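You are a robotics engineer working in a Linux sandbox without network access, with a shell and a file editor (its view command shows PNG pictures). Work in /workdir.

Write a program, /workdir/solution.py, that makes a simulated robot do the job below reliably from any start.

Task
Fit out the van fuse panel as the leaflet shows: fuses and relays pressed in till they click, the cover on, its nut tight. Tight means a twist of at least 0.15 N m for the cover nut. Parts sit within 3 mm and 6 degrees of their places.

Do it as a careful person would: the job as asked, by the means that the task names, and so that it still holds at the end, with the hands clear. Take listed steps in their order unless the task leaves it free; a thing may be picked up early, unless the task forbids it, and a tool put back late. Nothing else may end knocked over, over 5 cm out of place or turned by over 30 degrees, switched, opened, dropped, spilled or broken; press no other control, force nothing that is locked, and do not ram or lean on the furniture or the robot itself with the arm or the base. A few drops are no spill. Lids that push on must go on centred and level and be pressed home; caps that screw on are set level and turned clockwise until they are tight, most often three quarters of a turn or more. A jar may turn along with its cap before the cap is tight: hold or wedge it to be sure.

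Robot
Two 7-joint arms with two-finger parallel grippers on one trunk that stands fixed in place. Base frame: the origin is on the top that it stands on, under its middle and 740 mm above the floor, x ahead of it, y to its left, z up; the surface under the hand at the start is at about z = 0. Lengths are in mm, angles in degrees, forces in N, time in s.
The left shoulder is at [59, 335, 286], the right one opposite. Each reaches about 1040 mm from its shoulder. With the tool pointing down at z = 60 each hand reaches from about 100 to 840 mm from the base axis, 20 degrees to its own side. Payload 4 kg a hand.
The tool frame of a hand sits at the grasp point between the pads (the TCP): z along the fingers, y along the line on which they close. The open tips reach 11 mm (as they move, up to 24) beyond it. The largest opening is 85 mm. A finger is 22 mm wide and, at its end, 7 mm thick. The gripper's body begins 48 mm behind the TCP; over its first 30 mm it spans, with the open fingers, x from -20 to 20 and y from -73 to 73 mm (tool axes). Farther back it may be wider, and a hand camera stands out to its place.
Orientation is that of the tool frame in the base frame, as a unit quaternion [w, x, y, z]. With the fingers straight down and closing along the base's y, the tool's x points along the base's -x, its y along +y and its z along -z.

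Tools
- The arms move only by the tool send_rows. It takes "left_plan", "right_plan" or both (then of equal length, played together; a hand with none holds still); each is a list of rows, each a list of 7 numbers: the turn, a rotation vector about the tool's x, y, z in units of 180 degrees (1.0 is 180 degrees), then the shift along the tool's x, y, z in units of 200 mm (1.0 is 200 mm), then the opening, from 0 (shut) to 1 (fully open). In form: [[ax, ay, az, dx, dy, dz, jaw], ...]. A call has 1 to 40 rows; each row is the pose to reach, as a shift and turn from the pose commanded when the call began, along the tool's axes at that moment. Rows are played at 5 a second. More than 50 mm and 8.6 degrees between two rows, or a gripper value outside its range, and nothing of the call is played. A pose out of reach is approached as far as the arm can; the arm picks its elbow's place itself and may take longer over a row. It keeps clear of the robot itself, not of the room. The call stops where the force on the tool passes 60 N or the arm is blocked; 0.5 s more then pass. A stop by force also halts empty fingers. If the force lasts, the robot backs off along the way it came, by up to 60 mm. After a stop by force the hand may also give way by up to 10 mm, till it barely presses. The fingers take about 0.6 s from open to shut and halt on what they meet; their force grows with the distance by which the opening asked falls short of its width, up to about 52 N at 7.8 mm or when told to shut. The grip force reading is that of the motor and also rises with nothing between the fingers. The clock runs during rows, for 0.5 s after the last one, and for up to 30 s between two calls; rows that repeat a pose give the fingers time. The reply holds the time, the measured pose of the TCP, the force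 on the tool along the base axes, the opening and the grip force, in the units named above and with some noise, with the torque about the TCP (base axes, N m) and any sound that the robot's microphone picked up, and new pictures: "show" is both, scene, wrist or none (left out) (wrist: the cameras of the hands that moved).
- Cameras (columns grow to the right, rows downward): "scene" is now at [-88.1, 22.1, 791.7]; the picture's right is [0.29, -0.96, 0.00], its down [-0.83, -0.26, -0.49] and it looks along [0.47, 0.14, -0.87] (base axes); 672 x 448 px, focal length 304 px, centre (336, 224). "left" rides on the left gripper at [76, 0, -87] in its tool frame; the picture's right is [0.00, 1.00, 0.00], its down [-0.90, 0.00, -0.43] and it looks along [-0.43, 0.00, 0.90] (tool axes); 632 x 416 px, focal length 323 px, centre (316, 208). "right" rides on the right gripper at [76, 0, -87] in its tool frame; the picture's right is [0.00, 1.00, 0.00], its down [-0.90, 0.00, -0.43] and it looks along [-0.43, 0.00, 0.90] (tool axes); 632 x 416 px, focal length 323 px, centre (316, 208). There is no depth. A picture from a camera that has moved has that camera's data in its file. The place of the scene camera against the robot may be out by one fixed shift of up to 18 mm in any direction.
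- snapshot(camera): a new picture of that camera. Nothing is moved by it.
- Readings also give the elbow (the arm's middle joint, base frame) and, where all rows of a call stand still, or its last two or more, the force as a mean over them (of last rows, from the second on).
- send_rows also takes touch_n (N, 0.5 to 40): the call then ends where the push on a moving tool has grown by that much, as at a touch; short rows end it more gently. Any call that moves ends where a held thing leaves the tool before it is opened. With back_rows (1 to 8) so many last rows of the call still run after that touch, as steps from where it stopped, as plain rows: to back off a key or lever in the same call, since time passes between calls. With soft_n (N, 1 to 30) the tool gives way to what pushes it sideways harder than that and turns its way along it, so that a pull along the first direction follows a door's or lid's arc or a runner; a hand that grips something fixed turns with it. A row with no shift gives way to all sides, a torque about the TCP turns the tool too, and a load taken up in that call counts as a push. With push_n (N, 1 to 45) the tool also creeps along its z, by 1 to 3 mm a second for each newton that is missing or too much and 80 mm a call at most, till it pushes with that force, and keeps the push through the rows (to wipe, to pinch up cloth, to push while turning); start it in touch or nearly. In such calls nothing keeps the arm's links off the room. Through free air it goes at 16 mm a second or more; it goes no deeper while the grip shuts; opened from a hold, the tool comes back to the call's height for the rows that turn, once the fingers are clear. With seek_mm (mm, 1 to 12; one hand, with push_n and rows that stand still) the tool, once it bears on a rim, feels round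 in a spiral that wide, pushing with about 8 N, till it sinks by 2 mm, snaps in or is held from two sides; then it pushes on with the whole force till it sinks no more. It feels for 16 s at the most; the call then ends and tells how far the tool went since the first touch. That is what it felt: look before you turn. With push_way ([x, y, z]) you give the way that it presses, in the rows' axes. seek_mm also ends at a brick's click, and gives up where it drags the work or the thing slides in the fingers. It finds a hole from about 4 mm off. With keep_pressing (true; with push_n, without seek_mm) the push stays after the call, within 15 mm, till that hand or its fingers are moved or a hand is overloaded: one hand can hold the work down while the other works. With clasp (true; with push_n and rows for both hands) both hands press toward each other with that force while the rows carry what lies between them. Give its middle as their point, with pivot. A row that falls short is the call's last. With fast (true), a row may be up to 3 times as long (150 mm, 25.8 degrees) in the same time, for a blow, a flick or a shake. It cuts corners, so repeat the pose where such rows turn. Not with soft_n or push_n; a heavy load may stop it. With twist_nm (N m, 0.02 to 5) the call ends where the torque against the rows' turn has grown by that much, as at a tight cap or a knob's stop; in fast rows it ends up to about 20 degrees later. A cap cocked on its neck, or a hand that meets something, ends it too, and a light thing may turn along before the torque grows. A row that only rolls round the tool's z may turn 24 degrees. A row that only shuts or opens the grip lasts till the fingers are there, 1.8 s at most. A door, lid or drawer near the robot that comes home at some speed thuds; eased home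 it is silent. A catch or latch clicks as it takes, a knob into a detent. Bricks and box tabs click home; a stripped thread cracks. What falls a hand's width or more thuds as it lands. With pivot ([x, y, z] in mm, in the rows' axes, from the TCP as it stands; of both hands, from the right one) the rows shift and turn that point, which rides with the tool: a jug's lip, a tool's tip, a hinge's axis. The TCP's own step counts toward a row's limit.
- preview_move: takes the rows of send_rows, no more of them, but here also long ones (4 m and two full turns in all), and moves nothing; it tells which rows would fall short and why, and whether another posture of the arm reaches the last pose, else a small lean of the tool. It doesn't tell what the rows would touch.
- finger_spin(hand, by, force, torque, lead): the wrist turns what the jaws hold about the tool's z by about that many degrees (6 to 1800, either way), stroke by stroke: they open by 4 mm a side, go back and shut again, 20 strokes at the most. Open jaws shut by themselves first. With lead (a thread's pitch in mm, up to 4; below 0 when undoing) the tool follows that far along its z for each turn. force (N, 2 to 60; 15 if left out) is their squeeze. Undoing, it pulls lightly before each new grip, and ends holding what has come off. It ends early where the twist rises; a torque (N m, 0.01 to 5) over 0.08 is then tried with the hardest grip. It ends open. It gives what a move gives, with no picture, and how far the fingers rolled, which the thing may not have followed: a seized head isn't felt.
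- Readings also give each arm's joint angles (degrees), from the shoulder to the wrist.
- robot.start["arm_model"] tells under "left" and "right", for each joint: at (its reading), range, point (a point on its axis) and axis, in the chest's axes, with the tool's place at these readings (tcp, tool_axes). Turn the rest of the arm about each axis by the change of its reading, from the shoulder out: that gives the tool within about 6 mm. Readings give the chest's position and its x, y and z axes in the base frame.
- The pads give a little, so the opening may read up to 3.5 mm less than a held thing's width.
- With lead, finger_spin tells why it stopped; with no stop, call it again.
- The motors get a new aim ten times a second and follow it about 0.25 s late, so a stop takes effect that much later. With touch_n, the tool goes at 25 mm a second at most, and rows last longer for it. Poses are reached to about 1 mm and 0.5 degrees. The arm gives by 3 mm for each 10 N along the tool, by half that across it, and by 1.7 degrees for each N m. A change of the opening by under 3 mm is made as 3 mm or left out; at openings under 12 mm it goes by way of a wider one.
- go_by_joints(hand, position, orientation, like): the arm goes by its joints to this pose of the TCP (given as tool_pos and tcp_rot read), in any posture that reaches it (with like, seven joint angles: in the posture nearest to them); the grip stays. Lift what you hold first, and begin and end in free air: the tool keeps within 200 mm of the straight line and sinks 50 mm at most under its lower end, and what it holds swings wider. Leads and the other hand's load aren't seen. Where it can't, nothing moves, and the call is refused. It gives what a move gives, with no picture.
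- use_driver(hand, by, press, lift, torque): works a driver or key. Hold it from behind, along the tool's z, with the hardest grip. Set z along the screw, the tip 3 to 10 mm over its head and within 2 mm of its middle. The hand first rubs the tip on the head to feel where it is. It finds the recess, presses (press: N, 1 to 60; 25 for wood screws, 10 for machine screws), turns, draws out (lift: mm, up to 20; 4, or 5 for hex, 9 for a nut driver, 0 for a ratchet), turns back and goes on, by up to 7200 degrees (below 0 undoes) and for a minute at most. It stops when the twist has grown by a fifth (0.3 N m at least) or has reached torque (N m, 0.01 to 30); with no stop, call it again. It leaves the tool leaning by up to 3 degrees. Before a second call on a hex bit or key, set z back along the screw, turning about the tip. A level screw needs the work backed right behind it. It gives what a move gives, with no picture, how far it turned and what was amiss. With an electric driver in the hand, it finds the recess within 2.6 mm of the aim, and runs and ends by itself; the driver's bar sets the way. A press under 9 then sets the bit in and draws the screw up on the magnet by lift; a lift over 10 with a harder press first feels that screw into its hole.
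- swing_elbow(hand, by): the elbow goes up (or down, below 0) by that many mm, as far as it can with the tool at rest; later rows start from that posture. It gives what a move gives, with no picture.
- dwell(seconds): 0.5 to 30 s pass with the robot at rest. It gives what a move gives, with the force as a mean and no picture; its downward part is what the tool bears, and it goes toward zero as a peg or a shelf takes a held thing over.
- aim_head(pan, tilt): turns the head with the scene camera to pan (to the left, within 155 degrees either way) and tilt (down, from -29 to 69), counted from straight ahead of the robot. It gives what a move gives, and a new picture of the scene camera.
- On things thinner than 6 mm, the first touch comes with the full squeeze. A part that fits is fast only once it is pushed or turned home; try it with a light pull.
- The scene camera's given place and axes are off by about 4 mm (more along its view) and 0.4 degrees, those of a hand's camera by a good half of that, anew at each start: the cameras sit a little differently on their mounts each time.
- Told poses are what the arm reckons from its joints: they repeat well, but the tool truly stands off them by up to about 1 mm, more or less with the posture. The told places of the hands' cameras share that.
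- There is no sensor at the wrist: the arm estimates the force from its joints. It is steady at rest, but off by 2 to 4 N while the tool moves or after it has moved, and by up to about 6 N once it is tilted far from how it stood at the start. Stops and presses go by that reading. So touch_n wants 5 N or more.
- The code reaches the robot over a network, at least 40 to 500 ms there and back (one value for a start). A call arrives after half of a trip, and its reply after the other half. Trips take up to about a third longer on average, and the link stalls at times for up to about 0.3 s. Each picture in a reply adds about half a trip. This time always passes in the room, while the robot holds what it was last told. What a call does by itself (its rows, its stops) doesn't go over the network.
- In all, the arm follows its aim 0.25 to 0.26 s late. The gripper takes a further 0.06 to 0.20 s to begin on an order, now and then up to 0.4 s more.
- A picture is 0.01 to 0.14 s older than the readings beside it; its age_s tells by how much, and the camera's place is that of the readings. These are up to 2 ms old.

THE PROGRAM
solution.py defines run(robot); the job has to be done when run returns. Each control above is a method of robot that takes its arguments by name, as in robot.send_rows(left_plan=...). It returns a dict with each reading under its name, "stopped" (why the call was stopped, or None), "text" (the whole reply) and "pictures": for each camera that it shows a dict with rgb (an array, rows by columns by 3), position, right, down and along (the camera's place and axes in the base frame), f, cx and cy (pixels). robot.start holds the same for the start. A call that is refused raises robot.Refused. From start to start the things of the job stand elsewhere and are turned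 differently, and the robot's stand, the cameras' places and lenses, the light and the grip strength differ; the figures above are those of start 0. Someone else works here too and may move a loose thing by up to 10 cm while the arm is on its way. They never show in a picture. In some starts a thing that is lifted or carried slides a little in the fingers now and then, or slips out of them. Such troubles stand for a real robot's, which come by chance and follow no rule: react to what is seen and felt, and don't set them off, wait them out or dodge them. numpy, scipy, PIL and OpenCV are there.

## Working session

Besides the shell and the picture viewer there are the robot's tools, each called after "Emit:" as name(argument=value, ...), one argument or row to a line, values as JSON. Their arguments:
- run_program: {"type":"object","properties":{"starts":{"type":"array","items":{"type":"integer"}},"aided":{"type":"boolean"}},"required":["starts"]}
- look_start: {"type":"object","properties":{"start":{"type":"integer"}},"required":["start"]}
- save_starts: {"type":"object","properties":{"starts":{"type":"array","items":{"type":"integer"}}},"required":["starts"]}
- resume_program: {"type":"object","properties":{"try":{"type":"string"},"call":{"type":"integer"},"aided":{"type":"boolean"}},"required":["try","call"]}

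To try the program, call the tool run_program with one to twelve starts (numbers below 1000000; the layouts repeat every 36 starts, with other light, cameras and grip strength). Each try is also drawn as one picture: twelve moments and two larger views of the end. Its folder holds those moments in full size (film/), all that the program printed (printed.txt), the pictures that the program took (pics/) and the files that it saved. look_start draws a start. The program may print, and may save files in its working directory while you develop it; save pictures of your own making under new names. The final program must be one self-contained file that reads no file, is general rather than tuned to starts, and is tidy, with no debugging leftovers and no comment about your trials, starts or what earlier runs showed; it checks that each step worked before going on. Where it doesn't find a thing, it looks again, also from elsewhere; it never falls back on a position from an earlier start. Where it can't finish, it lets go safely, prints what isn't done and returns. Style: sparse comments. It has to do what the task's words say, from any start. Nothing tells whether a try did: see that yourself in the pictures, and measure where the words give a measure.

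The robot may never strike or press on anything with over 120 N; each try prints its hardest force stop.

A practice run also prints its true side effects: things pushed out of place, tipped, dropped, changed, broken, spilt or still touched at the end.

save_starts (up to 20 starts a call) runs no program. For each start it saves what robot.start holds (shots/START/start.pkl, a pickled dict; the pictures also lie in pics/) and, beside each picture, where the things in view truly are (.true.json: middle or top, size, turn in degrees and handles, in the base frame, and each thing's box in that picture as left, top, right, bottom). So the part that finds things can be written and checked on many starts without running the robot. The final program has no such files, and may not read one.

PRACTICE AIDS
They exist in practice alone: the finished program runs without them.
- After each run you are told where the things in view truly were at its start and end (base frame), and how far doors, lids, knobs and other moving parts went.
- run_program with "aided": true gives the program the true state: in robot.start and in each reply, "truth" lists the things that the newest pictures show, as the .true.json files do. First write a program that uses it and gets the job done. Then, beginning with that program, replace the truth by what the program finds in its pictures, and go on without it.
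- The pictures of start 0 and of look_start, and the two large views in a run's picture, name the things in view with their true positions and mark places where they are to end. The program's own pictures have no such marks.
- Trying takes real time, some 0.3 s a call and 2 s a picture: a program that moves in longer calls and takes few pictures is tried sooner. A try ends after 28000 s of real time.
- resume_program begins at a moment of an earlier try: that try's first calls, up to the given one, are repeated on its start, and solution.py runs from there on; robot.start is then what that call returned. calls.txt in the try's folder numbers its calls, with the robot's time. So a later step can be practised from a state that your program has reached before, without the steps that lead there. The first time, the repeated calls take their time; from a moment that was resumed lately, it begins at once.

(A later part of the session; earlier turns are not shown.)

View /workdir/runs/054_start159/film.png

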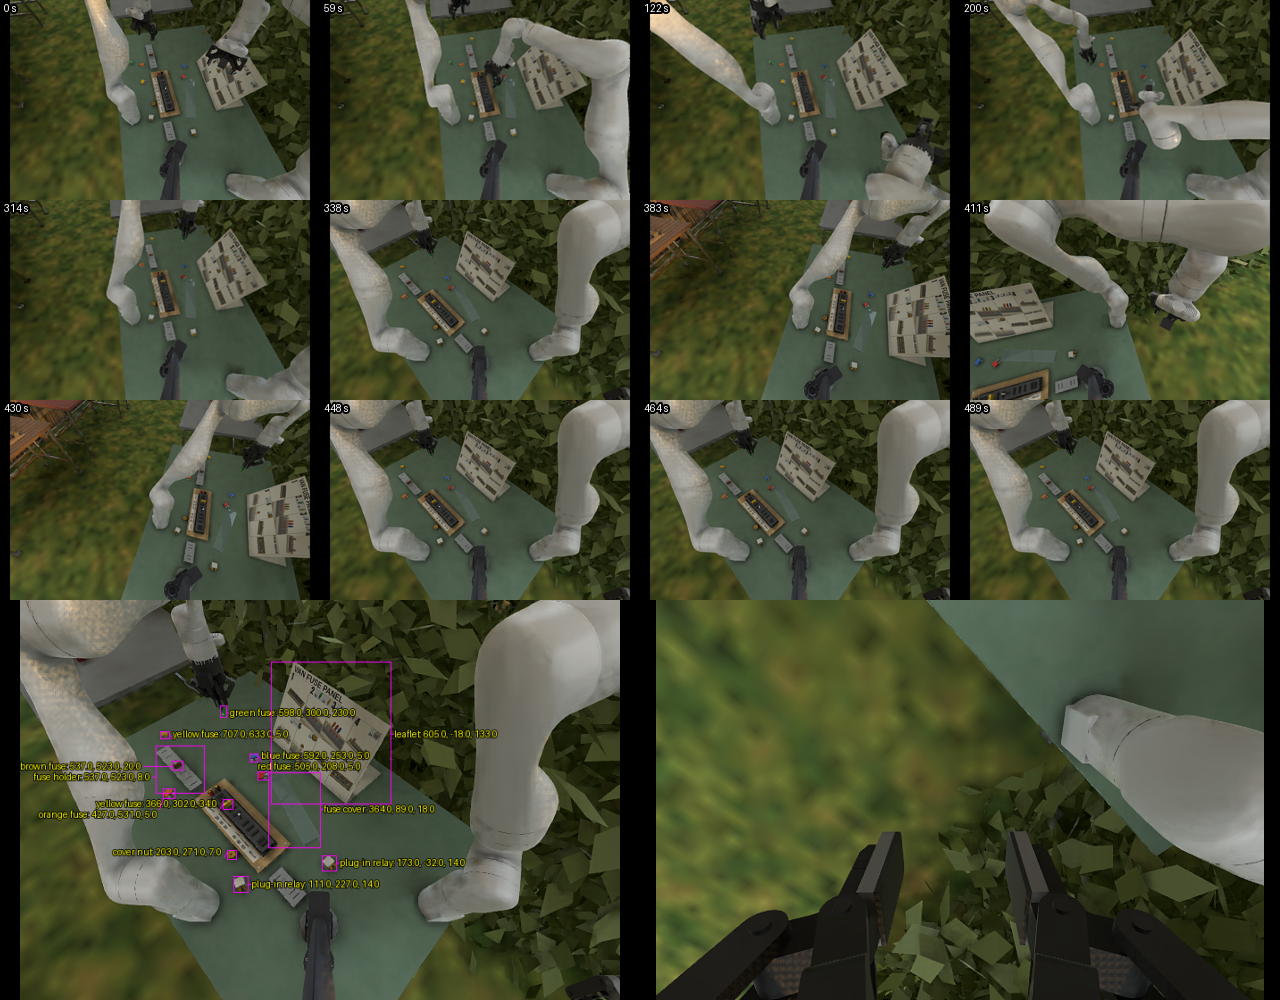

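```bash
cd /workdir; tail -70 runs/054_start159/calls.txt | cut -c1-200; ls runs/054_start159/pics | tail -40; cat dev/src/80_job.py
```

```text
89 278.3 s go_by_joints
90 280.1 s go_by_joints
91 282.2 s go_by_joints
92 282.5 s snapshot
93 285.6 s send_rows
94 288.4 s send_rows
95 290.5 s send_rows
96 293.6 s send_rows
97 298.3 s go_by_joints
98 298.7 s snapshot
99 301.8 s go_by_joints
100 302.1 s snapshot
101 306.6 s go_by_joints
102 309.9 s go_by_joints
103 312.1 s go_by_joints
104 314.4 s go_by_joints
105 316.8 s aim_head
106 319.7 s aim_head
107 322.0 s aim_head
108 329.3 s go_by_joints
109 330.4 s go_by_joints
110 332.6 s aim_head
111 335.5 s aim_head
112 337.8 s aim_head
113 344.8 s go_by_joints
114 345.9 s go_by_joints
115 348.0 s aim_head
116 351.0 s aim_head
117 353.3 s aim_head
118 360.4 s go_by_joints
119 361.6 s go_by_joints
120 363.7 s aim_head
121 366.6 s aim_head
122 368.9 s aim_head
123 376.4 s go_by_joints
124 377.6 s go_by_joints
125 379.7 s aim_head
126 382.6 s aim_head
127 384.8 s aim_head
128 392.1 s go_by_joints
129 393.3 s go_by_joints
130 395.3 s aim_head
131 398.3 s aim_head
132 400.8 s aim_head
133 408.2 s go_by_joints
134 409.3 s go_by_joints
135 411.3 s aim_head
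136 414.3 s aim_head
137 416.6 s aim_head
138 424.0 s go_by_joints
139 425.1 s go_by_joints
140 427.3 s aim_head
141 430.2 s aim_head
142 432.4 s aim_head
143 439.6 s go_by_joints
144 440.7 s go_by_joints
145 442.8 s aim_head
146 445.8 s aim_head
147 448.0 s aim_head
148 455.7 s go_by_joints
149 456.8 s go_by_joints
150 458.8 s aim_head
151 461.9 s aim_head
152 464.2 s aim_head
153 471.4 s go_by_joints
154 472.6 s go_by_joints
155 474.6 s aim_head
156 477.6 s aim_head
157 479.9 s aim_head
158 488.5 s go_by_joints
153_scene.json
153_scene.png
154_scene.json
154_scene.png
157_scene.json
157_scene.png
158_scene.json
158_scene.png
159_scene.json
159_scene.png
162_scene.json
162_scene.png
163_scene.json
163_scene.png
164_scene.json
164_scene.png
167_scene.json
167_scene.png
168_scene.json
168_scene.png
169_scene.json
169_scene.png
172_scene.json
172_scene.png
173_scene.json
173_scene.png
174_scene.json
174_scene.png
177_scene.json
177_scene.png
178_scene.json
178_scene.png
179_scene.json
179_scene.png
182_scene.json
182_scene.png
183_scene.json
183_scene.png
184_scene.json
184_scene.png


# The leaflet's steps: what goes where along the panel.
STEPS = [("yellow fuse", -72), ("green fuse", -48), ("yellow fuse", -24), ("orange fuse", 24), ("red fuse", 48),
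         ("blue fuse", 72), ("relay", -112), ("relay", 112), ("cover", 0), ("nut", 0)]
# Height when seated, how far above that it stops if it misses its hole, the play that frees it from the fingers,
# and the forces with which the fingers can push it.
Fit = collections.namedtuple("Fit", "height rim play forces")
FITS = {FUSE: Fit(POCKET_FLOOR + 10.65, 12.7, 4.3, (33, 33)), RELAY: Fit(POCKET_FLOOR + 12.5, 11, 6, (33, 38, 38)),
        COVER: Fit(LEDGE, 18, 14, ()), NUT: Fit(STUD_TOP - 3, 10, 9, ())}
NUT_WIDTH, NUT_TWIST, NUT_LEAD = 24.4, 0.3, 1.0
PATIENCE = 3000  # seconds for one step
USELESS = 400  # the cost of a grip that serves only to lay a part elsewhere


def seats(model, x):
    """The places of a part in the panel's frame that count as the same."""
    return [flat(x, 0, yaw, FITS[model].height) for yaw in range(0, 360, 30 if model is NUT else 180)]


def grasps(thing):
    """Tool poses that take a resting thing, each with a cost and the width between the pads."""
    model, pose = thing.model, thing.pose
    heights = pose(np.clip(model.corners, -40, 40))[:, 2]
    axes = {COVER: [Y, Z], NUT: [turn(Z, yaw) @ X for yaw in range(0, 180, 30)] + [Z]}.get(model, [X, Y, Z])
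    shifts = {COVER: (20, 40), NUT: (6,)}.get(model, (5, 10, 14))
    tilts = range(-30, 31, 15) if model is COVER else range(-60, 61, 15)
    for axis in axes:
        closing, extent = pose.R @ axis, model.corners @ axis
        if abs(closing[2]) > 0.6:
            continue
        middle = pose(model.body.middle + axis * ((extent.max() + extent.min()) / 2 - model.body.middle @ axis))
        level = unit(np.cross(closing, Z))
        down = np.cross(closing, level)
        lows = sorted({max(heights.min() + 1, heights.max() - depth) for depth in (18, 10)})
        length = np.ptp(pose(model.body.corners()) @ level)
        slant = 4 if model is FUSE and axis is Z else 0.7  # a slanted finger slips past the blades
        for tilt, shift, low in itertools.product(tilts, (0, *shifts, *np.negative(shifts)), lows):
            a = np.radians(tilt)
            way = np.cos(a) * down + np.sin(a) * level
            tip = middle + (shift + 11 * np.sign(a) * (np.cos(a) - np.cos(2 * a))) * level
            tip += down * (low + 11 * abs(np.sin(a)) + 7 * abs(closing[2]) - middle[2]) / down[2]
            cost = slant * abs(tilt) + 45 * abs(shift) / shifts[-1] + 4 * (low - lows[0]) + 60 * abs(closing[2])
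            if abs(shift) < length / 2 + 4:
                for side in (closing, -closing):
                    yield cost, frame(tip, way, side).back(tip_reach(np.ptp(extent))), np.ptp(extent)


def head_grips(model, tilt):
    """Grips from the head's side, by which a part can be set in."""
    overlap = {FUSE: 9, RELAY: 11, NUT: 10, COVER: 18}[model]
    sides, shifts = ((Y, -Y), (-70, -35, 35, 70)) if model is COVER else ((X, -X, Y, -Y), (0,))
    for side, shift, a in itertools.product(sides, shifts, np.radians(sorted({tilt, -tilt}))):
        level = np.cross(side, Z)
        height = model.body.half[2] - overlap + 5 * abs(np.sin(a))
        tip = model.body.middle + height * Z + (shift + 8 * np.sin(a)) * level
        yield frame(tip, np.sin(a) * level - np.cos(a) * Z, side).back(tip_reach(2 * abs(model.body.half @ side))).inv


def squeeze(model, width):
    """The opening to ask for: the cover is held lightly."""
    return width - 3 if model is COVER else 0


def hands_apart(model, given, taken):
    """Whether a second hand can take this grip while the first holds the thing by that."""
    first, second = Room(hand_blocks(Pose(), span(model, given))), given * taken.inv
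    skin = second(hand_skin(round(span(model, taken) + 12)))
    balls = placed(WRIST_BALLS, second)
    return first.gap(np.vstack([skin, skin - 25 * second.R[:, 2]]), 10).min() > 1.5 \
        and (first.gap(balls[:, :3]) - balls[:, 3]).min() > 8


def laying_turn(model, grip, width):
    """The tool's turn that lays a thing most nearly at rest with the wrist off the table, and its lowest point."""
    flips = [np.eye(3), turn(Z, 180)] + [turn(X, a) for a in {NUT: (180,), COVER: (90, 180, 270)}.get(model, ())]
    points, options = np.vstack([grip(model.corners), hand_skin(round(width))]), []
    for flip, most in itertools.product(flips, range(50, -1, -10)):
        R = model.rests[0][0] @ flip @ grip.R.T
        excess = max(0, np.degrees(np.arccos(np.clip(-R[2, 2], -1, 1))) - most)
        R = turn(np.cross(R[:, 2], -Z) + 1e-9, excess) @ R
        lowest = (points @ R[2]).min()
        if (WRIST_BALLS[:, :3] @ R[2] - WRIST_BALLS[:, 3]).min() > lowest + 12:
            options.append((excess + R[2, 2], R, lowest))
    return min(options, key=lambda option: option[0])[1:]


class Fitter(Mover):
    """Does the job. `slot` is the place along the panel that is being fitted, `hint` where its part was last known."""

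    def __init__(self, robot):
        super().__init__(robot)
        self.slot, self.hint = None, None

    def seatings(self, arm, thing, grip):
        """The strokes that put the thing, held by this grip, into its seat; each has the seat for its index."""
        model, room = thing.model, self.room(thing)
        opening, lift = span(model, grip) + FITS[model].play, (100 if model is COVER else 80) * Z
        ends = [(seat, self.panel.pose * seat * grip.inv) for seat in seats(model, self.slot)]
        ends = [(seat, end, hand_gap(room, end, opening, lift)) for seat, end in ends if end.R[2, 2] < -0.66]
        ends = [(seat, end, 10 * max(0, 2 - gap) + 100 * (end.R[2, 2] > -0.8)) for seat, end, gap in ends if gap > -1]
        pairs = [(end.shifted(lift), end) for _, end, _ in ends]
        found = [stroke._replace(cost=stroke.cost + ends[stroke.index][2], index=ends[stroke.index][0])
                 for stroke in self.strokes(arm, pairs, opening, placed(model.balls, grip), thing)]
        return sorted(found, key=lambda stroke: stroke.cost)

    def taker_grips(self, taker, thing):
        """The most upright grips by which this hand could set the thing in, each with its cost."""
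        for tilt in (0, 15, 30) if thing.model is not COVER or self.tumbled else ():
            grips = [(strokes[0].cost + tilt, grip) for grip in head_grips(thing.model, tilt)
                     if (strokes := self.seatings(taker, thing, grip))]
            if grips:
                return grips
        return []

    def plan_pick(self, thing):
        """The best stroke for picking the thing up, with the opening for its index."""
        room, best = self.room(thing), None
        ready = {arm: self.taker_grips(self.other(arm), thing) for arm in self.arms}
        candidates = list(grasps(thing))
        for least, most in ((0, 25), (25, 50), (50, 999)):
            if best and best.cost < least + 130:
                break
            clear = []
            for cost, end, width in candidates:
                for play in (14, 6) if least <= cost < most else ():
                    gap = hand_gap(room, end, min(width + play, FULL_OPEN), -80 * end.R[:, 2])
                    if gap > 1.5:
                        clear.append((cost + 4 * (14 - play) + 4 * max(0, 2.4 - gap), end, width + play))
                        break
            for arm in self.arms:
                found = self.strokes(arm, [(end.back(80), end) for _, end, _ in clear], max(arm.width, 44), None, thing)
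                for stroke in sorted(cheapest(found), key=lambda s: s.cost + clear[s.index][0]):
                    cost, grip = stroke.cost + clear[stroke.index][0], stroke.end.inv * thing.pose
                    if best and cost >= best.cost:
                        break
                    ways = [0.4 * max(0, way.cost - 50) + 80 * (way.end.R[2, 2] > -0.8)
                            for way in self.seatings(arm, thing, grip)]
                    cost += min(ways or [20 + 0.4 * extra for extra, taken in ready[arm]
                                         if hands_apart(thing.model, grip, taken)], default=USELESS)
                    if not best or cost < best.cost:
                        best = stroke._replace(cost=cost, index=clear[stroke.index][2])
        return best

    def reluctance(self, thing):
        """Of like parts, one that lies on the panel comes first, one that is only dimly seen last."""
        return 300 * max(0, 0.4 - thing.sharp * thing.fit) - 500 * (Room(self.panel.blocks()).gap(thing.pose.p) < 25)

    def pick(self, name):
        hover = None
        for count in self.tries(10):
            self.find(name, self.hint)
            chosen = [thing for thing in self.named(name) if count and norm(thing.pose.p - self.hint) < 30]
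            plans = [(self.plan_pick(thing), thing) for thing in chosen or self.named(name)[:3]]
            plan, thing = min(plans, key=lambda p: p[0].cost + self.reluctance(p[1]) if p[0] else 1e9)
            self.hint = thing.pose.p
            if name == "cover" and self.tumbled and not thing.studied:
                plan = None
            there = plan and hover and hover.arm is plan.arm and np.abs(plan.q_start - plan.arm.q).max() < 45 \
                and np.less(hover.start.apart(plan.start), (35, 32)).all()
            if there and (thing.sure or thing.studied):
                return self.grasp(plan, thing)
            if plan and not there:
                self.goto(plan)
                self.notice(self.look(plan.arm))
                hover = plan
            elif thing.studied:
                thing.studied = False
                break
            else:
                self.study(name, thing.pose.p)
                hover = None
        raise Failed(f"there is no way to take the {name}")

    def grasp(self, plan, thing):
        arm, grip = plan.arm, plan.end.inv * thing.pose
        width, thing.studied = span(thing.model, grip), False
        self.move(arm, plan.start, plan.end.back(45), jaw=plan.index, step=12, hold=0)
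        self.move(arm, plan.end, step=5, touch_n=10)
        if arm.pose.apart(plan.end)[0] < 3:
            self.move(arm, jaw=squeeze(thing.model, width), hold=3)
            arm.held, arm.grip = thing, arm.pose.inv * thing.pose
            arm.grip.p[1] = grip.p[1]
            if arm.holds():
                self.move(arm, arm.aim.shifted(10 * Z), plan.start, step=10)
                return
            arm.held = None
            self.move(arm, jaw=plan.index, hold=3)
        self.move(arm, plan.start, step=12)
        raise Failed(f"the {thing.name} wasn't where the fingers went")

    def plan_meeting(self, giver, grips):
        """The giver's stroke to where the other hand can take the thing by one of these grips."""
        taker, thing = self.other(giver), giver.held
        side = np.sign(giver.chain.points[0, 1])
        upright = frame((0, 0, 0), Z, np.cross(Z, giver.grip.R[2] + 0.01 * X)).R.T
        best, load = (np.inf, None), np.vstack([giver.load(), giver.load() + (0, 0, 60, 0)])
        turns = [turn(Z, yaw - 90 * side) @ turn(Y, lean) @ upright
                 for yaw, lean in grid((-60, -30, 0, 30, 60), (30, 55, 85))]
        for z, enough in ((150, 170), (260, 230), (380, np.inf)):
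            places = [Pose((x, y, z), R) for x, y in grid((240, 340, 440), (-110, 0, 110)) for R in turns]
            pairs = [(end.back(60), end) for end in (place * giver.grip.inv for place in places)]
            gives = cheapest(self.strokes(giver, pairs, giver.width + 14, load, dip=40))[:45]
            for extra, grip in grips:
                pairs = [(end.back(60), end) for end in (places[give.index] * grip.inv for give in gives)]
                for take in self.strokes(taker, pairs, span(thing.model, grip) + 12, dip=40):
                    cost = extra + take.cost + gives[take.index].cost
                    if cost < best[0] and self.arms_apart(gives[take.index], take):
                        best = cost, gives[take.index]
            if best[0] < enough:
                return best[1]
        raise Failed("the hands can't meet")

    @staticmethod
    def arms_apart(one, other):
        a, b = (s.arm.balls([s.q_start, s.q_end]).transpose(1, 0, 2) for s in (one, other))
        return min(ball_gap(p[:ARM_END].reshape(-1, 4), q.reshape(-1, 4)) for p, q in ((a, b), (b, a))) > 25

    def hand_over(self, giver, grips):
        taker, thing = self.other(giver), giver.held
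        give = self.plan_meeting(giver, grips)
        self.goto(give._replace(start=give.end, q_start=give.q_end))
        self.gauge(giver)
        grips = [(extra, grip) for extra, grip in grips if hands_apart(thing.model, giver.grip, grip)]
        opening = max([span(thing.model, grip) + 12 for _, grip in grips], default=0)
        ends = [thing.pose * grip.inv for _, grip in grips]
        takes = self.strokes(taker, [(end.back(60), end) for end in ends], opening)
        takes.sort(key=lambda take: take.cost + grips[take.index][0])
        take = next((take for take in takes if self.arms_apart(give, take)), None)
        if not take:
            raise Failed(f"the {thing.name} lies awry in the hand")
        grip = grips[take.index][1]
        width = span(thing.model, grip)
        self.travel(take)
        self.move(taker, take.end.back(25), jaw=width + 12, step=10, hold=3)
        self.move(taker, take.end, step=5, touch_n=10)
        if taker.pose.apart(take.end)[0] < 3 and giver.holds():
            self.move(taker, jaw=squeeze(thing.model, width), hold=3)
            if max(taker.jaw + 1.5, width - 3) < taker.width < width + 3:
                giver.held, taker.held, taker.grip = None, thing, grip
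                self.move(giver, jaw=giver.width + 14, hold=3)
                self.move(giver, give.start, step=12)
                return
            self.move(taker, jaw=width + 12, hold=3)
        self.move(taker, take.start, step=12)
        raise Failed(f"the {taker.name} hand didn't get the {thing.name}")

    def insert(self, stroke, troubles):
        arm, thing = stroke.arm, stroke.arm.held
        fit = FITS[thing.model]
        self.goto(stroke)
        seat = self.panel_in(self.gauge(arm)) * stroke.index
        home, opening = seat * arm.grip.inv, arm.width + fit.play
        if hand_gap(self.room(), home, opening, 60 * Z) < -1.5 or home.apart(stroke.end)[1] > 20:
            raise Failed(f"the {thing.name} lies awry in the hand")
        self.move(arm, home.shifted(stroke.start.p - stroke.end.p), step=12, hold=0)
        self.move(arm, home.shifted((fit.rim + 9) * Z), step=5, touch_n=12)
        self.keep(arm)
        if arm.pose.p[2] > home.p[2] + fit.rim + 12 or not self.enter(arm, home, fit, 4 + 1.5 * troubles):
            if thing.model is COVER:
                if self.tumbled and arm.pose.p[2] > home.p[2] + fit.rim + 7:  # with its roof down, it stops high
                    arm.grip = arm.grip * rolled(180)
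                self.tumbled = True
            self.move(arm, arm.pose.shifted(25 * Z), stroke.start, step=8)
            raise Failed(f"the {thing.name} didn't go home")
        self.move(arm, jaw=opening, hold=3)
        arm.held, thing.pose = None, seat
        self.move(arm, arm.aim.shifted(25 * Z), step=10)
        thing.fitted = not fit.forces or self.snapped or self.press(arm, thing)
        self.move(arm, stroke.start, step=12)
        if not thing.fitted:
            raise Failed(f"the {thing.name} doesn't click")

    def enter(self, arm, home, fit, seek):
        """Lower the held thing into its seat, feeling for the way in if need be; tells whether it has found it."""
        self.snapped = False
        self.move(arm, home, step=2, touch_n=7)
        mouth = home.p[2] + np.clip(arm.pose.p[2] - home.p[2] - 2.2, fit.rim - 3.5, fit.rim - 1.2)
        for options in ({"hold": 7}, {"hold": 4, "seek_mm": seek}):
            if arm.pose.p[2] > mouth and not self.snapped:
                self.push(arm, 21 if fit.forces else 7, **options)
        inside = arm.pose.p[2] < mouth
        for newtons in (8, 11):
            if inside and not fit.forces and arm.pose.p[2] > home.p[2] + 2.5:
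                rocked = [Pose(arm.aim.p, turn(Z, 0.7 * k) @ arm.aim.R) for k in (0, 1, 2, 1, 0, -1, -2, -1, 0)]
                self.push(arm, newtons, *rocked, hold=5)
        self.drive(arm, fit.forces if inside else ())
        if inside and arm.held.model is NUT:
            self.move(arm, arm.aim.shifted(-5 * Z), step=1, touch_n=6)
            if arm.pose.p[2] < home.p[2] - 3.2:  # with its collar up, the nut slips past the thread
                arm.grip = frame(arm.grip.p, -arm.grip.R[:, 2], Y)
                return False
        return self.snapped or inside if fit.forces else arm.pose.p[2] < home.p[2] + 2.5

    def drive(self, arm, forces, more=0):
        """Press with one force after the other till it clicks, giving way and stirring to free a jam; then ease off."""
        shift = np.zeros(3)
        for k, newtons in enumerate(forces):
            if not self.snapped:
                step = 0.25 * arm.force * (1, 1, 0) * (k > 0)
                ring = [arm.aim.shifted(step + 2 * turn(Z, a) @ X) for a in range(0, 361, 30) if k]
                self.push(arm, newtons, *ring, arm.aim.shifted(step), hold=4 if k else 8)
                shift += step
        if more and not self.snapped:
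            self.move(arm, arm.aim.shifted(-GIVE * more * Z), step=1, hold=3)
        if arm.force[2] > 6:
            self.push(arm, 3, arm.aim.shifted(-shift), hold=6)

    def feel(self, arm, point):
        """Come down on the point with shut fingers until they touch; gives the tool's height for the point itself."""
        R = arm.aim.R
        end = Pose(point - R @ (-11 * np.clip(5 * R[2, 0], -1, 1), 0, tip_reach(0)), R)
        self.move(arm, end.shifted(16 * Z), jaw=0, step=10, hold=4)
        self.move(arm, end.shifted(-3 * Z), step=2, touch_n=8)
        return end.p[2]

    def press(self, arm, thing):
        """Press a fuse or relay home by its head; tells whether it is."""
        for more in (0, 9):
            home = self.feel(arm, thing.pose(thing.model.body.half * Z))
            if arm.pose.p[2] < home - 2:
                return False
            self.drive(arm, (45, 45), more)
            height = arm.pose.p[2] - home
            self.move(arm, arm.pose.shifted(15 * Z), step=8)
            if self.snapped:
                return True
        return abs(height) < 1

    def layings(self, arm, opening):
        """Strokes that lay the held thing on a free spot, first those where the hands reach it well."""
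        model, grip, room = arm.held.model, arm.grip, self.room()
        R, lowest = laying_turn(model, grip, arm.width)
        reach = cdist(self.cells, [a.foot[0].p * (1, 1, 0) for a in self.free])
        costs = (np.maximum(340 - reach, 0) + np.maximum(reach - 600, 0)).sum(1) + 0.1 * norm(self.cells - arm.pose.p)
        costs += 4 * np.maximum(85 - room.gap(self.cells + 8 * Z), 0) + 4 * np.maximum(90 - self.inset(self.cells), 0)
        costs += 100 * np.maximum(0.6 - self.seen, 0) + 300 * (norm(self.cells - self.hint) < 60)
        for _ in range(25):
            spot, ends = self.cells[costs.argmin()], []
            costs[norm(self.cells - spot) < 50] = np.inf
            for yaw in range(0, 360, 30 if model is not COVER else 15):
                turned = turn(Z, yaw) @ R
                end = Pose(spot - (turned @ grip.p) * (1, 1, 0) + (1.5 - lowest) * Z, turned)
                balls = placed(model.balls, end * grip)
                if (room.gap(balls[:, :3]) - balls[:, 3]).min() > 4 and self.inset(balls).min() > 45 \
                        and hand_gap(room, end, opening + 10, -80 * turned[:, 2]) > 1.5:
                    ends.append(end)
            yield from cheapest(self.strokes(arm, [(end.back(80), end) for end in ends], opening, arm.load()))

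    def put_down(self, arm):
        """Lay the held thing on the table, if possible so that it can be taken from there to its seat."""
        thing, grip, opening = arm.held, arm.grip, min(arm.width + 14, FULL_OPEN)
        options = []
        for stroke in itertools.islice(self.layings(arm, opening), 40):
            plan = self.plan_pick(Thing(thing.name, thing.model, stroke.end * grip))
            options.append((plan.cost if plan else np.inf, stroke))
            if min(cost for cost, _ in options) < 100 + 8 * len(options):
                break
        if not options:
            raise Failed(f"there is no room to put the {thing.name} down")
        stroke = min(options, key=lambda option: option[0])[1]
        self.goto(stroke)
        self.notice(self.look(arm))
        room, balls = self.room(), placed(thing.model.balls, stroke.end * grip)
        if (room.gap(balls[:, :3]) - balls[:, 3]).min() < 0 or hand_gap(room, stroke.end, opening, 0 * Z) < 1:
            raise Failed("the spot isn't free")
        self.move(arm, stroke.end.back(25), step=12, hold=0)
        self.move(arm, stroke.end, step=3, touch_n=8)
        self.move(arm, jaw=opening, hold=3)
        arm.held, thing.sharp, self.hint = None, 0.3, thing.pose.p
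        self.move(arm, stroke.start, step=12)

    def lose(self, arm):
        """Look for a thing that has left the hand."""
        thing, self.hint = arm.held, arm.held.pose.p * (1, 1, 0)
        self.things.remove(thing)
        arm.held, self.seen[:], self.refuted, self.guesses = None, 0, [], [(thing.name, self.hint)]
        self.tumbled |= thing.model is COVER
        needed = sum(name == thing.name for name, _ in STEPS)
        fitted = sum(other.name == thing.name and other.fitted for other in self.things)
        number = min(len(self.named(thing.name)) + 1, needed - fitted)
        print(f"the {thing.name} has left the {arm.name} hand; looking for it")
        self.move(arm, jaw=60, hold=3)
        self.notice(self.look(arm))
        self.notice(self.look())
        self.find(thing.name, self.hint, number)

    def fit(self, name, slot):
        self.slot, self.hint, self.misses, troubles = slot, self.panel.pose.p, [], 0
        self.deadline = self.clock + PATIENCE
        for _ in self.tries(40):
            arm = next((arm for arm in self.arms if arm.held), None)
            try:
                if arm and not arm.holds():
                    self.call("dwell", seconds=1.5)
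                if arm is None:
                    self.pick(name)
                elif arm.width < arm.jaw + 1.5:
                    self.lose(arm)
                elif troubles > (0 if name == "cover" and arm.grip.R[2, 2] < -0.5 else 2) or not arm.holds():
                    self.put_down(arm)
                    if slot:
                        self.study(name, self.panel.pose((slot, 0, BLOCK_TOP)))
                elif strokes := self.seatings(arm, arm.held, arm.grip):
                    return self.insert(strokes[0], troubles)
                elif grips := [(extra, grip) for extra, grip in self.taker_grips(self.other(arm), arm.held)
                               if hands_apart(arm.held.model, arm.grip, grip)]:
                    self.hand_over(arm, grips)
                    if name == "cover":
                        self.put_down(self.other(arm))
                else:
                    self.put_down(arm)
                troubles = 0
            except Failed as trouble:
                print(f"{trouble}; trying again")
                troubles += 1
                self.misses.append(self.attempt)
                if troubles % 3 == 0:
                    self.scan()
        raise Stuck(f"the {name} couldn't be fitted")

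    def plan_turning(self, nut):
        """The best stroke down to the nut, with the angle by which the hand can roll from there for its index."""
        ends = [Pose(nut.pose.p + (tip_reach(NUT_WIDTH) - 3) * Z, turn(Z, yaw) @ DOWN) for yaw in range(0, 360, 30)]
        room, options = self.room(nut), []
        for arm in self.arms:
            found = self.strokes(arm, [(end.back(70), end) for end in ends], 40, None, nut)
            Q, R, good, sweeps = np.array([s.q_end for s in found]), np.array([s.end.R for s in found]), True, 0
            for angle in range(15, 166, 15) if found else ():
                Q, reached = arm.chain.settle(Q, ends[0].p, R @ turn(Z, angle), 3)
                good &= reached & (arm.chain.slack(Q) > 8) & (room.clearance(arm.balls(Q)[:, :WRIST_END]) > 8)
                sweeps += 15 * good
            options += [s._replace(cost=s.cost - sweeps[k], index=int(sweeps[k]) - 15) for k, s in enumerate(found)]
        options = [stroke for stroke in options if stroke.index >= 30]
        if not options:
            raise Failed("no hand can turn the nut")
        return min(options, key=lambda s: s.cost)

    def tighten(self, nut):
        stroke = self.plan_turning(nut)
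        arm, sweep = stroke.arm, stroke.index
        self.goto(stroke, [(*stroke.end((0, 0, -120)), 125)])
        stud = self.panel_in(self.look(arm))(STUD_TOP * Z)
        end = Pose((*stud[:2], stroke.end.p[2]), stroke.end.R)
        self.move(arm, end.back(25), jaw=38, step=12, hold=2)
        self.move(arm, end, step=4, touch_n=10)
        try:
            for turned in range(0, 3600, sweep):
                if arm.width < 30:
                    self.move(arm, jaw=38, hold=2)
                self.move(arm, end.back(-min(NUT_LEAD * turned / 360, 5)), jaw=38)
                reply = self.call("finger_spin", hand=arm.name, by=sweep, force=20, torque=NUT_TWIST, lead=NUT_LEAD)
                arm.aim, stop = arm.pose, reply["stopped"]
                if arm.width < NUT_WIDTH - 5:
                    self.things.remove(nut)
                    self.seen[:], self.refuted = 0, []
                    raise Failed("the nut has come off")
                if stop:
                    break
            self.move(arm, jaw=40, hold=3)
            self.move(arm, arm.aim.shifted(25 * Z), step=12)
            if "twist" not in (stop or "") or self.feel(arm, stud) + 2 < arm.pose.p[2]:
                raise Failed("the nut isn't tight on the cover")
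        finally:
            self.move(arm, arm.pose.shifted(60 * Z), step=12)

    def secure(self):
        for _ in range(4):
            if not any(thing.name == "nut" and thing.fitted for thing in self.things):
                self.fit("nut", 0)
            try:
                return self.tighten(next(thing for thing in self.things if thing.name == "nut" and thing.fitted))
            except Failed as trouble:
                print(f"{trouble}; trying again")
                self.misses.append(self.attempt)
        raise Stuck("the nut couldn't be tightened")

    def retire(self):
        """Let go of whatever is held and take the hands clear."""
        for arm in self.arms:
            for _ in range(4):
                try:
                    if arm.held:
                        self.put_down(arm)
                    self.park(arm, np.array([(*self.panel.pose.p, 200)]))
                    break
                except Failed as trouble:
                    print(trouble)
                    self.misses.append(self.attempt)


def run(robot):
    fitter = Fitter(robot)
    left = [f"{name} at {slot} mm" if slot else name for name, slot in STEPS] + ["tightening the nut"]
    try:
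        fitter.survey()
        for step in STEPS:
            fitter.fit(*step)
            left.pop(0)
        fitter.secure()
        left.pop(0)
    except (Failed, Stuck) as trouble:
        print(trouble)
    except Exception as error:
        print(f"unforeseen trouble: {error!r}")
    if fitter.named("panel"):
        fitter.retire()
    print("Not done: " + ", ".join(left) if left else "The panel is fitted out.")
```

```bash
cd /workdir; ls runs/054_start159/pics | grep -v json | tr '\n' ' '; echo; sed -n 55,110p runs/054_start159/calls.txt | tr '\n' ';'; cat dev/mkx.sh; cat dev/sheet.py; cat dev/src/70_reach.py
```

```text
000_left.png 000_right.png 000_scene.png 003_left.png 010_left.png 013_left.png 022_right.png 026_right.png 030_right.png 031_scene.png 037_left.png 046_right.png 054_right.png 065_left.png 077_left.png 086_left.png 087_scene.png 089_left.png 091_left.png 094_left.png 097_left.png 099_left.png 108_left.png 109_scene.png 111_left.png 117_left.png 124_left.png 126_left.png 132_scene.png 133_scene.png 134_scene.png 137_scene.png 138_scene.png 139_scene.png 142_scene.png 143_scene.png 144_scene.png 147_scene.png 148_scene.png 149_scene.png 152_scene.png 153_scene.png 154_scene.png 157_scene.png 158_scene.png 159_scene.png 162_scene.png 163_scene.png 164_scene.png 167_scene.png 168_scene.png 169_scene.png 172_scene.png 173_scene.png 174_scene.png 177_scene.png 178_scene.png 179_scene.png 182_scene.png 183_scene.png 184_scene.png 
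55 187.9 s send_rows;56 191.2 s go_by_joints;57 191.6 s snapshot;58 194.8 s send_rows;59 197.8 s send_rows;60 199.8 s send_rows;61 202.6 s send_rows;62 204.8 s go_by_joints;63 207.2 s dwell;64 209.5 s send_rows;65 209.9 s snapshot;66 210.8 s snapshot;67 214.1 s go_by_joints;68 214.4 s snapshot;69 217.9 s go_by_joints;70 218.2 s snapshot;71 226.4 s go_by_joints;72 226.8 s snapshot;73 239.8 s go_by_joints;74 240.1 s snapshot;75 245.1 s go_by_joints;76 245.5 s snapshot;77 248.4 s send_rows;78 251.3 s send_rows;79 253.3 s send_rows;80 256.1 s send_rows;81 261.0 s go_by_joints;82 263.3 s dwell;83 265.4 s send_rows;84 265.7 s snapshot;85 266.7 s snapshot;86 271.5 s go_by_joints;87 271.9 s snapshot;88 275.9 s go_by_joints;89 278.3 s go_by_joints;90 280.1 s go_by_joints;91 282.2 s go_by_joints;92 282.5 s snapshot;93 285.6 s send_rows;94 288.4 s send_rows;95 290.5 s send_rows;96 293.6 s send_rows;97 298.3 s go_by_joints;98 298.7 s snapshot;99 301.8 s go_by_joints;100 302.1 s snapshot;101 306.6 s go_by_joints;102 309.9 s go_by_joints;103 312.1 s go_by_joints;104 314.4 s go_by_joints;105 316.8 s aim_head;106 319.7 s aim_head;107 322.0 s aim_head;108 329.3 s go_by_joints;109 330.4 s go_by_joints;110 332.6 s aim_head;#!/bin/bash
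# mkx.sh body... -> debug build with these bodies
cd /workdir/dev/exp; (cat d1_nomain.py; for b in "$@"; do cat ${b}_body.py; done; sed -n '/^_run=run/,$p' d1.py) > x.py; ../mk.sh x; python3 -m py_compile /workdir/solution.py
import sys
from PIL import Image, ImageDraw
run=sys.argv[1]; fs=sys.argv[2:]
n=3 if len(fs)>4 else 2
W=Image.new('RGB',(632*n,416*((len(fs)+n-1)//n)))
for i,f in enumerate(fs):
    im=Image.open(f'/workdir/runs/{run}/pics/{f}.png').convert('RGB').resize((632,416)); ImageDraw.Draw(im).text((5,5),f,fill='yellow'); W.paste(im,(632*(i%n),416*(i//n)))
W.save('/workdir/view/a.png')


Stroke = collections.namedtuple("Stroke", "cost arm start end q_start q_end index")


def cheapest(strokes):
    """Of strokes in the order of their costs, the first for each index."""
    return sorted({stroke.index: stroke for stroke in reversed(strokes)}.values(), key=lambda stroke: stroke.cost)


def hand_gap(room, pose, opening, back):
    """Clearance of the fingers and the palm while they go from the pose by the vector `back`."""
    points = pose(hand_skin(round(opening)))
    return min(room.gap(points + np.linspace(0, 1, 5)[:, None, None] * back, 10).min(), points[:, 2].min() + 1.5)


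class Mover(Scene):
    """Chooses postures, keeps the arms out of each other's way and takes the cameras where they are needed."""

    def __init__(self, robot):
        super().__init__(robot)
        self.attempt, self.misses = (None, np.zeros(7)), []

    def strokes(self, arm, pairs, opening, load=None, without=None, dip=80):
        """The ways to make these straight moves, the cheapest first; `dip` is the depth allowed into the back strip."""
        Q, index = arm.chain.postures([start for start, _ in pairs]) if pairs and arm in self.free else ((), ())
        if not len(Q):
            return []
        room, shoulder = self.room(without), self.other(arm).ball_homes[:FIXED_END]
        balls = arm.balls(Q, opening, load)
        gap, leeway = np.minimum(room.clearance(balls), ball_gap(balls, shoulder)), room.leeway(balls).min(1)
        Q, index, gap, leeway = (a[gap > 4] for a in (Q, index, gap, leeway))
        if not len(Q):
            return []
        p, R = np.array([end.p for _, end in pairs])[index], np.array([end.R for _, end in pairs])[index]
        ends, good = arm.chain.settle(Q, p, R, 4)
        balls = arm.balls(ends)[:, :WRIST_END]
        gap = np.minimum.reduce([gap + 10, room.clearance(balls), ball_gap(balls, shoulder)])
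        leeway = np.minimum(leeway, room.leeway(balls).min(1))
        slack = np.minimum(arm.chain.slack(Q), arm.chain.slack(ends))
        good &= (gap > 5) & (np.abs(ends - Q).max(1) < 40) & (leeway + dip * bent(ends) >= 0)
        swing = np.abs(Q - arm.q) * (1, 1, 1, 1, 0.7, 0.7, 0.5)
        cost = 0.15 * swing.max(1) + 0.05 * swing.sum(1) + 3 * np.maximum(0, 15 - slack) + 1.5 * np.maximum(0, 30 - gap)
        cost += 30 * (Q[:, 1] < 0)  # with the shoulder turned over, the way to other postures is long
        cost += 120 * (np.minimum(ease(Q), ease(ends)) < 0)
        cost += 3 * np.maximum(0, 14 - np.minimum(np.abs(Q[:, 5]), np.abs(ends[:, 5])))  # a straight wrist is singular
        cost += (leeway < 0) * (30 - leeway)
        for missed, q in self.misses:
            cost += 50 * (missed is arm) * np.exp(-(norm(Q - q) / 40) ** 2)
        return [Stroke(cost[k], arm, *pairs[index[k]], Q[k], ends[k], index[k]) for k in np.argsort(cost) if good[k]]

    def goto(self, stroke, sight=()):
        """Take the arm to the stroke's start, the other arm first out of the way if need be."""
        arm, other = stroke.arm, self.other(stroke.arm)
        needed = np.vstack([*arm.balls([stroke.q_start, stroke.q_end], load=arm.load()), *sight])
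        crowded = ball_gap(needed, other.balls(other.q, load=other.load())[0, FIXED_END:]) < 25
        self.attempt = arm, stroke.q_start
        path = not crowded and self.route(arm, stroke.q_start)
        if not path:
            self.park(other, np.vstack([needed, *arm.balls(np.linspace(arm.q, stroke.q_start, 6))]))
        self.travel(stroke, path)

    def travel(self, stroke, path=None):
        self.attempt = stroke.arm, stroke.q_start
        for margin, dip in ((20, None), (9, None), (9, 15), (9, 50)):
            path = path or self.route(stroke.arm, stroke.q_start, margin, dip)
        if not path:
            raise Failed(f"no way for the {stroke.arm.name} arm")
        self.follow(stroke.arm, path, stroke.start)

    def park(self, arm, avoid):
        """Take an arm to a high place, if possible on its own side, well away from these balls."""
        if arm not in self.free:
            return
        places = grid((-150, 100, 300, 450, 600), (0, 150, 300, 450, 650), (260, 400), range(0, 360, 90))
        side = np.sign(arm.chain.points[0, 1])
        poses = [Pose((x, side * y, z), turn(Z, yaw) @ DOWN) for x, y, z, yaw in places]
        Q, index = arm.chain.postures(poses, (-40, 0, 40))
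        room, balls = self.room(), arm.balls(Q, load=arm.load())
        gap, leeway, apart = room.clearance(balls), room.leeway(balls).min(1), ball_gap(balls[:, FIXED_END:], avoid)
        cost = 0.1 * np.abs(Q - arm.q).sum(1) + 30 * (Q[:, 1] < 0) + 120 * (ease(Q) < 0)
        cost += 3 * np.maximum(0, 14 - np.abs(Q[:, 5]))
        cost += np.maximum(0, (50, 10, 90, 300) - np.c_[gap, leeway, apart, places[index, 1]]) @ (5, 3, 3, 0.15)
        for dip, k in itertools.product((None, 15, 50), np.argsort(cost)[:12:3]):
            path = gap[k] > 20 and leeway[k] > -30 and self.route(arm, Q[k], dip=dip)
            if path:
                return self.follow(arm, path)
        raise Failed(f"the {arm.name} arm can't get out of the way")

    def look_at(self, point, distance, wanted, unlike=(), arms=None):
        """A hand's picture of the point, unlike some earlier ones, with as many of the wanted points as may be."""
        room, poses, costs, sights = self.room(), [], [], []
        leans = [np.eye(3)] + [turn(Y, a) for a in (-40, -18, 18, 36)] + [turn(X, a) for a in (-30, 30)]
        for yaw, lean in itertools.product(range(0, 360, 30), leans):
            R = turn(Z, yaw) @ DOWN @ lean @ MOUNT.R
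            way = R @ unit((0, -0.18, 1))
            camera = Pose(point - distance * way, R)
            sight = point - np.arange(40, distance - 30, 15)[:, None] * way
            alike = max([way @ unit(point - view.pose.p) for view in unlike], default=0)
            if alike < 0.92 and all(R[:, 0] @ view.pose.R[:, 0] < 0.3 for view in unlike) and room.gap(sight).min() > 8:
                local = camera.inv(wanted)
                slopes = local[:, :2] / np.maximum(local[:, 2:], 1)
                shown = (np.abs(slopes + (0, 0.2)) < (0.9, 0.4)).all(1) & (norm(local) < 1.5 * distance)
                poses.append(camera * MOUNT.inv)
                costs.append(60 * (1 + way[2]) - 60 * shown.mean())
                sights.append(np.column_stack([sight, np.full(len(sight), 10)]))
        options = [stroke for arm in arms or self.arms
                   for stroke in self.strokes(arm, list(zip(poses, poses)), arm.width, dip=0)]
        for stroke in sorted(options, key=lambda s: s.cost + costs[s.index]):
            if ball_gap(stroke.arm.balls(stroke.q_start)[0, :ARM_END], sights[stroke.index]) > 0:
                self.goto(stroke, [sights[stroke.index]])
                return self.look(stroke.arm)
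        raise Failed("no hand can look there")

    def look_over(self, point, distances, wanted, earlier=(), arms=None):
        """Pictures of the point from several sides, as far as they can be had."""
        views = list(earlier)
        for distance in distances:
            try:
                views.append(self.look_at(point, distance, wanted, views, arms))
            except Failed:
                self.misses.append(self.attempt)
        return views

    def survey(self):
        """Find the table and the large things, calibrate the cameras on the panel, and note the parts in view."""
        pictures = self.robot.start["pictures"]
        views = [self.view(pictures["scene"])] + [self.view(pictures[arm.name], arm) for arm in self.arms]
        for attempt in range(4):
            if attempt > 1:
                self.stand_aside()
            views += [self.look_round(pan) for pan in (-50, 50, 0) if attempt]
            self.lay_out(views)
            self.chart(views, LARGE)
            if not self.named("panel") or not (self.named("leaflet") or attempt):
                continue
            self.fence()
            panel = self.panel.pose
            for arm in self.free:
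                views += self.look_over(panel(BLOCK_TOP * Z), (270, 220, 220), panel(PANEL.corners), arms=[arm])
            views.append(self.look())
            if self.calibrate(views):
                self.lay_out(views)
                self.fence()
                self.chart(views, list(LARGE)[1:])
                for view in views:
                    self.notice(view)
                for cover in self.named("cover"):
                    self.study("cover", cover.pose.p)
                return
        raise Stuck("the panel isn't found")

    def stand_aside(self):
        for arm in self.arms:
            with contextlib.suppress(Failed):
                self.park(arm, np.array([(250, 0, 200, 250)]))

    def scan(self):
        """Take the arms aside and look over the whole table with the head."""
        self.stand_aside()
        views = [self.look_round(pan) for pan in (-60, 60, 0)]
        self.lay_out(views, [self.table])
        for view in views:
            self.notice(view)

    def study(self, name, point):
        """Measure what lies at the point, from several sides if need be, or learn that it is no such thing."""
        def here(other, place):
            return other == name and norm((place - point)[:2]) < 35

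        self.things = [thing for thing in self.things if thing.fitted or not here(thing.name, thing.pose.p)]
        self.guesses = [guess for guess in self.guesses if not here(*guess)]
        column = point * (1, 1, 0) + np.arange(6, 71, 2)[:, None] * Z
        gaps, distance = self.room().gap(column), 300 if name == "cover" else 190
        top = column[np.flatnonzero(np.r_[True, gaps[:-1] < 0])[-1]]
        views = self.look_over(top, [distance], [top])
        for view in views:
            self.notice(view)
        found = [thing for thing in self.named(name) if here(name, thing.pose.p)]
        doubtful = found or gaps[0] < 15 or any(here(*guess) for guess in self.guesses)
        if views and (doubtful and not any(thing.sure for thing in found) or name == "cover" and self.tumbled):
            views = self.look_over(top, [distance] * 2, [top], views)
            self.things = [thing for thing in self.things if thing not in found]
            found = self.measure(views, name, top)
        for thing in found:
            thing.studied = True
        self.refuted.append((name, point))

    def find(self, name, near, number=1):
        """Make sure that a thing of that name is known, or better that number of them; the search begins `near`."""
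        scans = []
        for count in self.tries(120):
            guesses = [point for guessed, point in self.guesses if guessed == name and self.plausible(name, point)]
            if len(self.named(name)) >= number:
                return
            if guesses and (count % 2 if scans else count < 3):
                self.study(name, min(guesses, key=lambda point: norm(point - near)))
                continue
            if not scans or count > scans[-1] + 40:
                self.refuted = [] if scans else self.refuted
                scans.append(count)
                self.scan()
                continue
            want = np.maximum(0.65 - self.seen, 0) + 6 * np.maximum(0.25 - self.seen, 0)
            want *= (self.room().gap(self.cells + 70 * Z) > 0) / (1 + (norm(self.cells - near) / 350) ** 2)
            best = (want ** 0.5 * self.blurred(want, 64)).argmax()
            around = norm(self.cells - self.cells[best])
            wanted = self.cells[(around < 300) & (want >= 0.2 * want[best])]
            for view in self.look_over(self.cells[best], [320], wanted):
                self.notice(view)
            self.seen[around < 45] = 1
        if not self.named(name):
            raise Stuck(f"the {name} isn't found")

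    def gauge(self, arm):
        """Check that the hand still holds its thing, and how; gives the picture."""
        view = self.look(arm)
        self.keep(arm)
        if arm.held.model is not COVER:
            arm.grip = find_held(view, arm.held.model, arm.grip)
            arm.held.pose = arm.pose * arm.grip
        return view

    @staticmethod
    def keep(arm):
        if not arm.holds():
            raise Failed(f"the {arm.held.name} has slipped")
```

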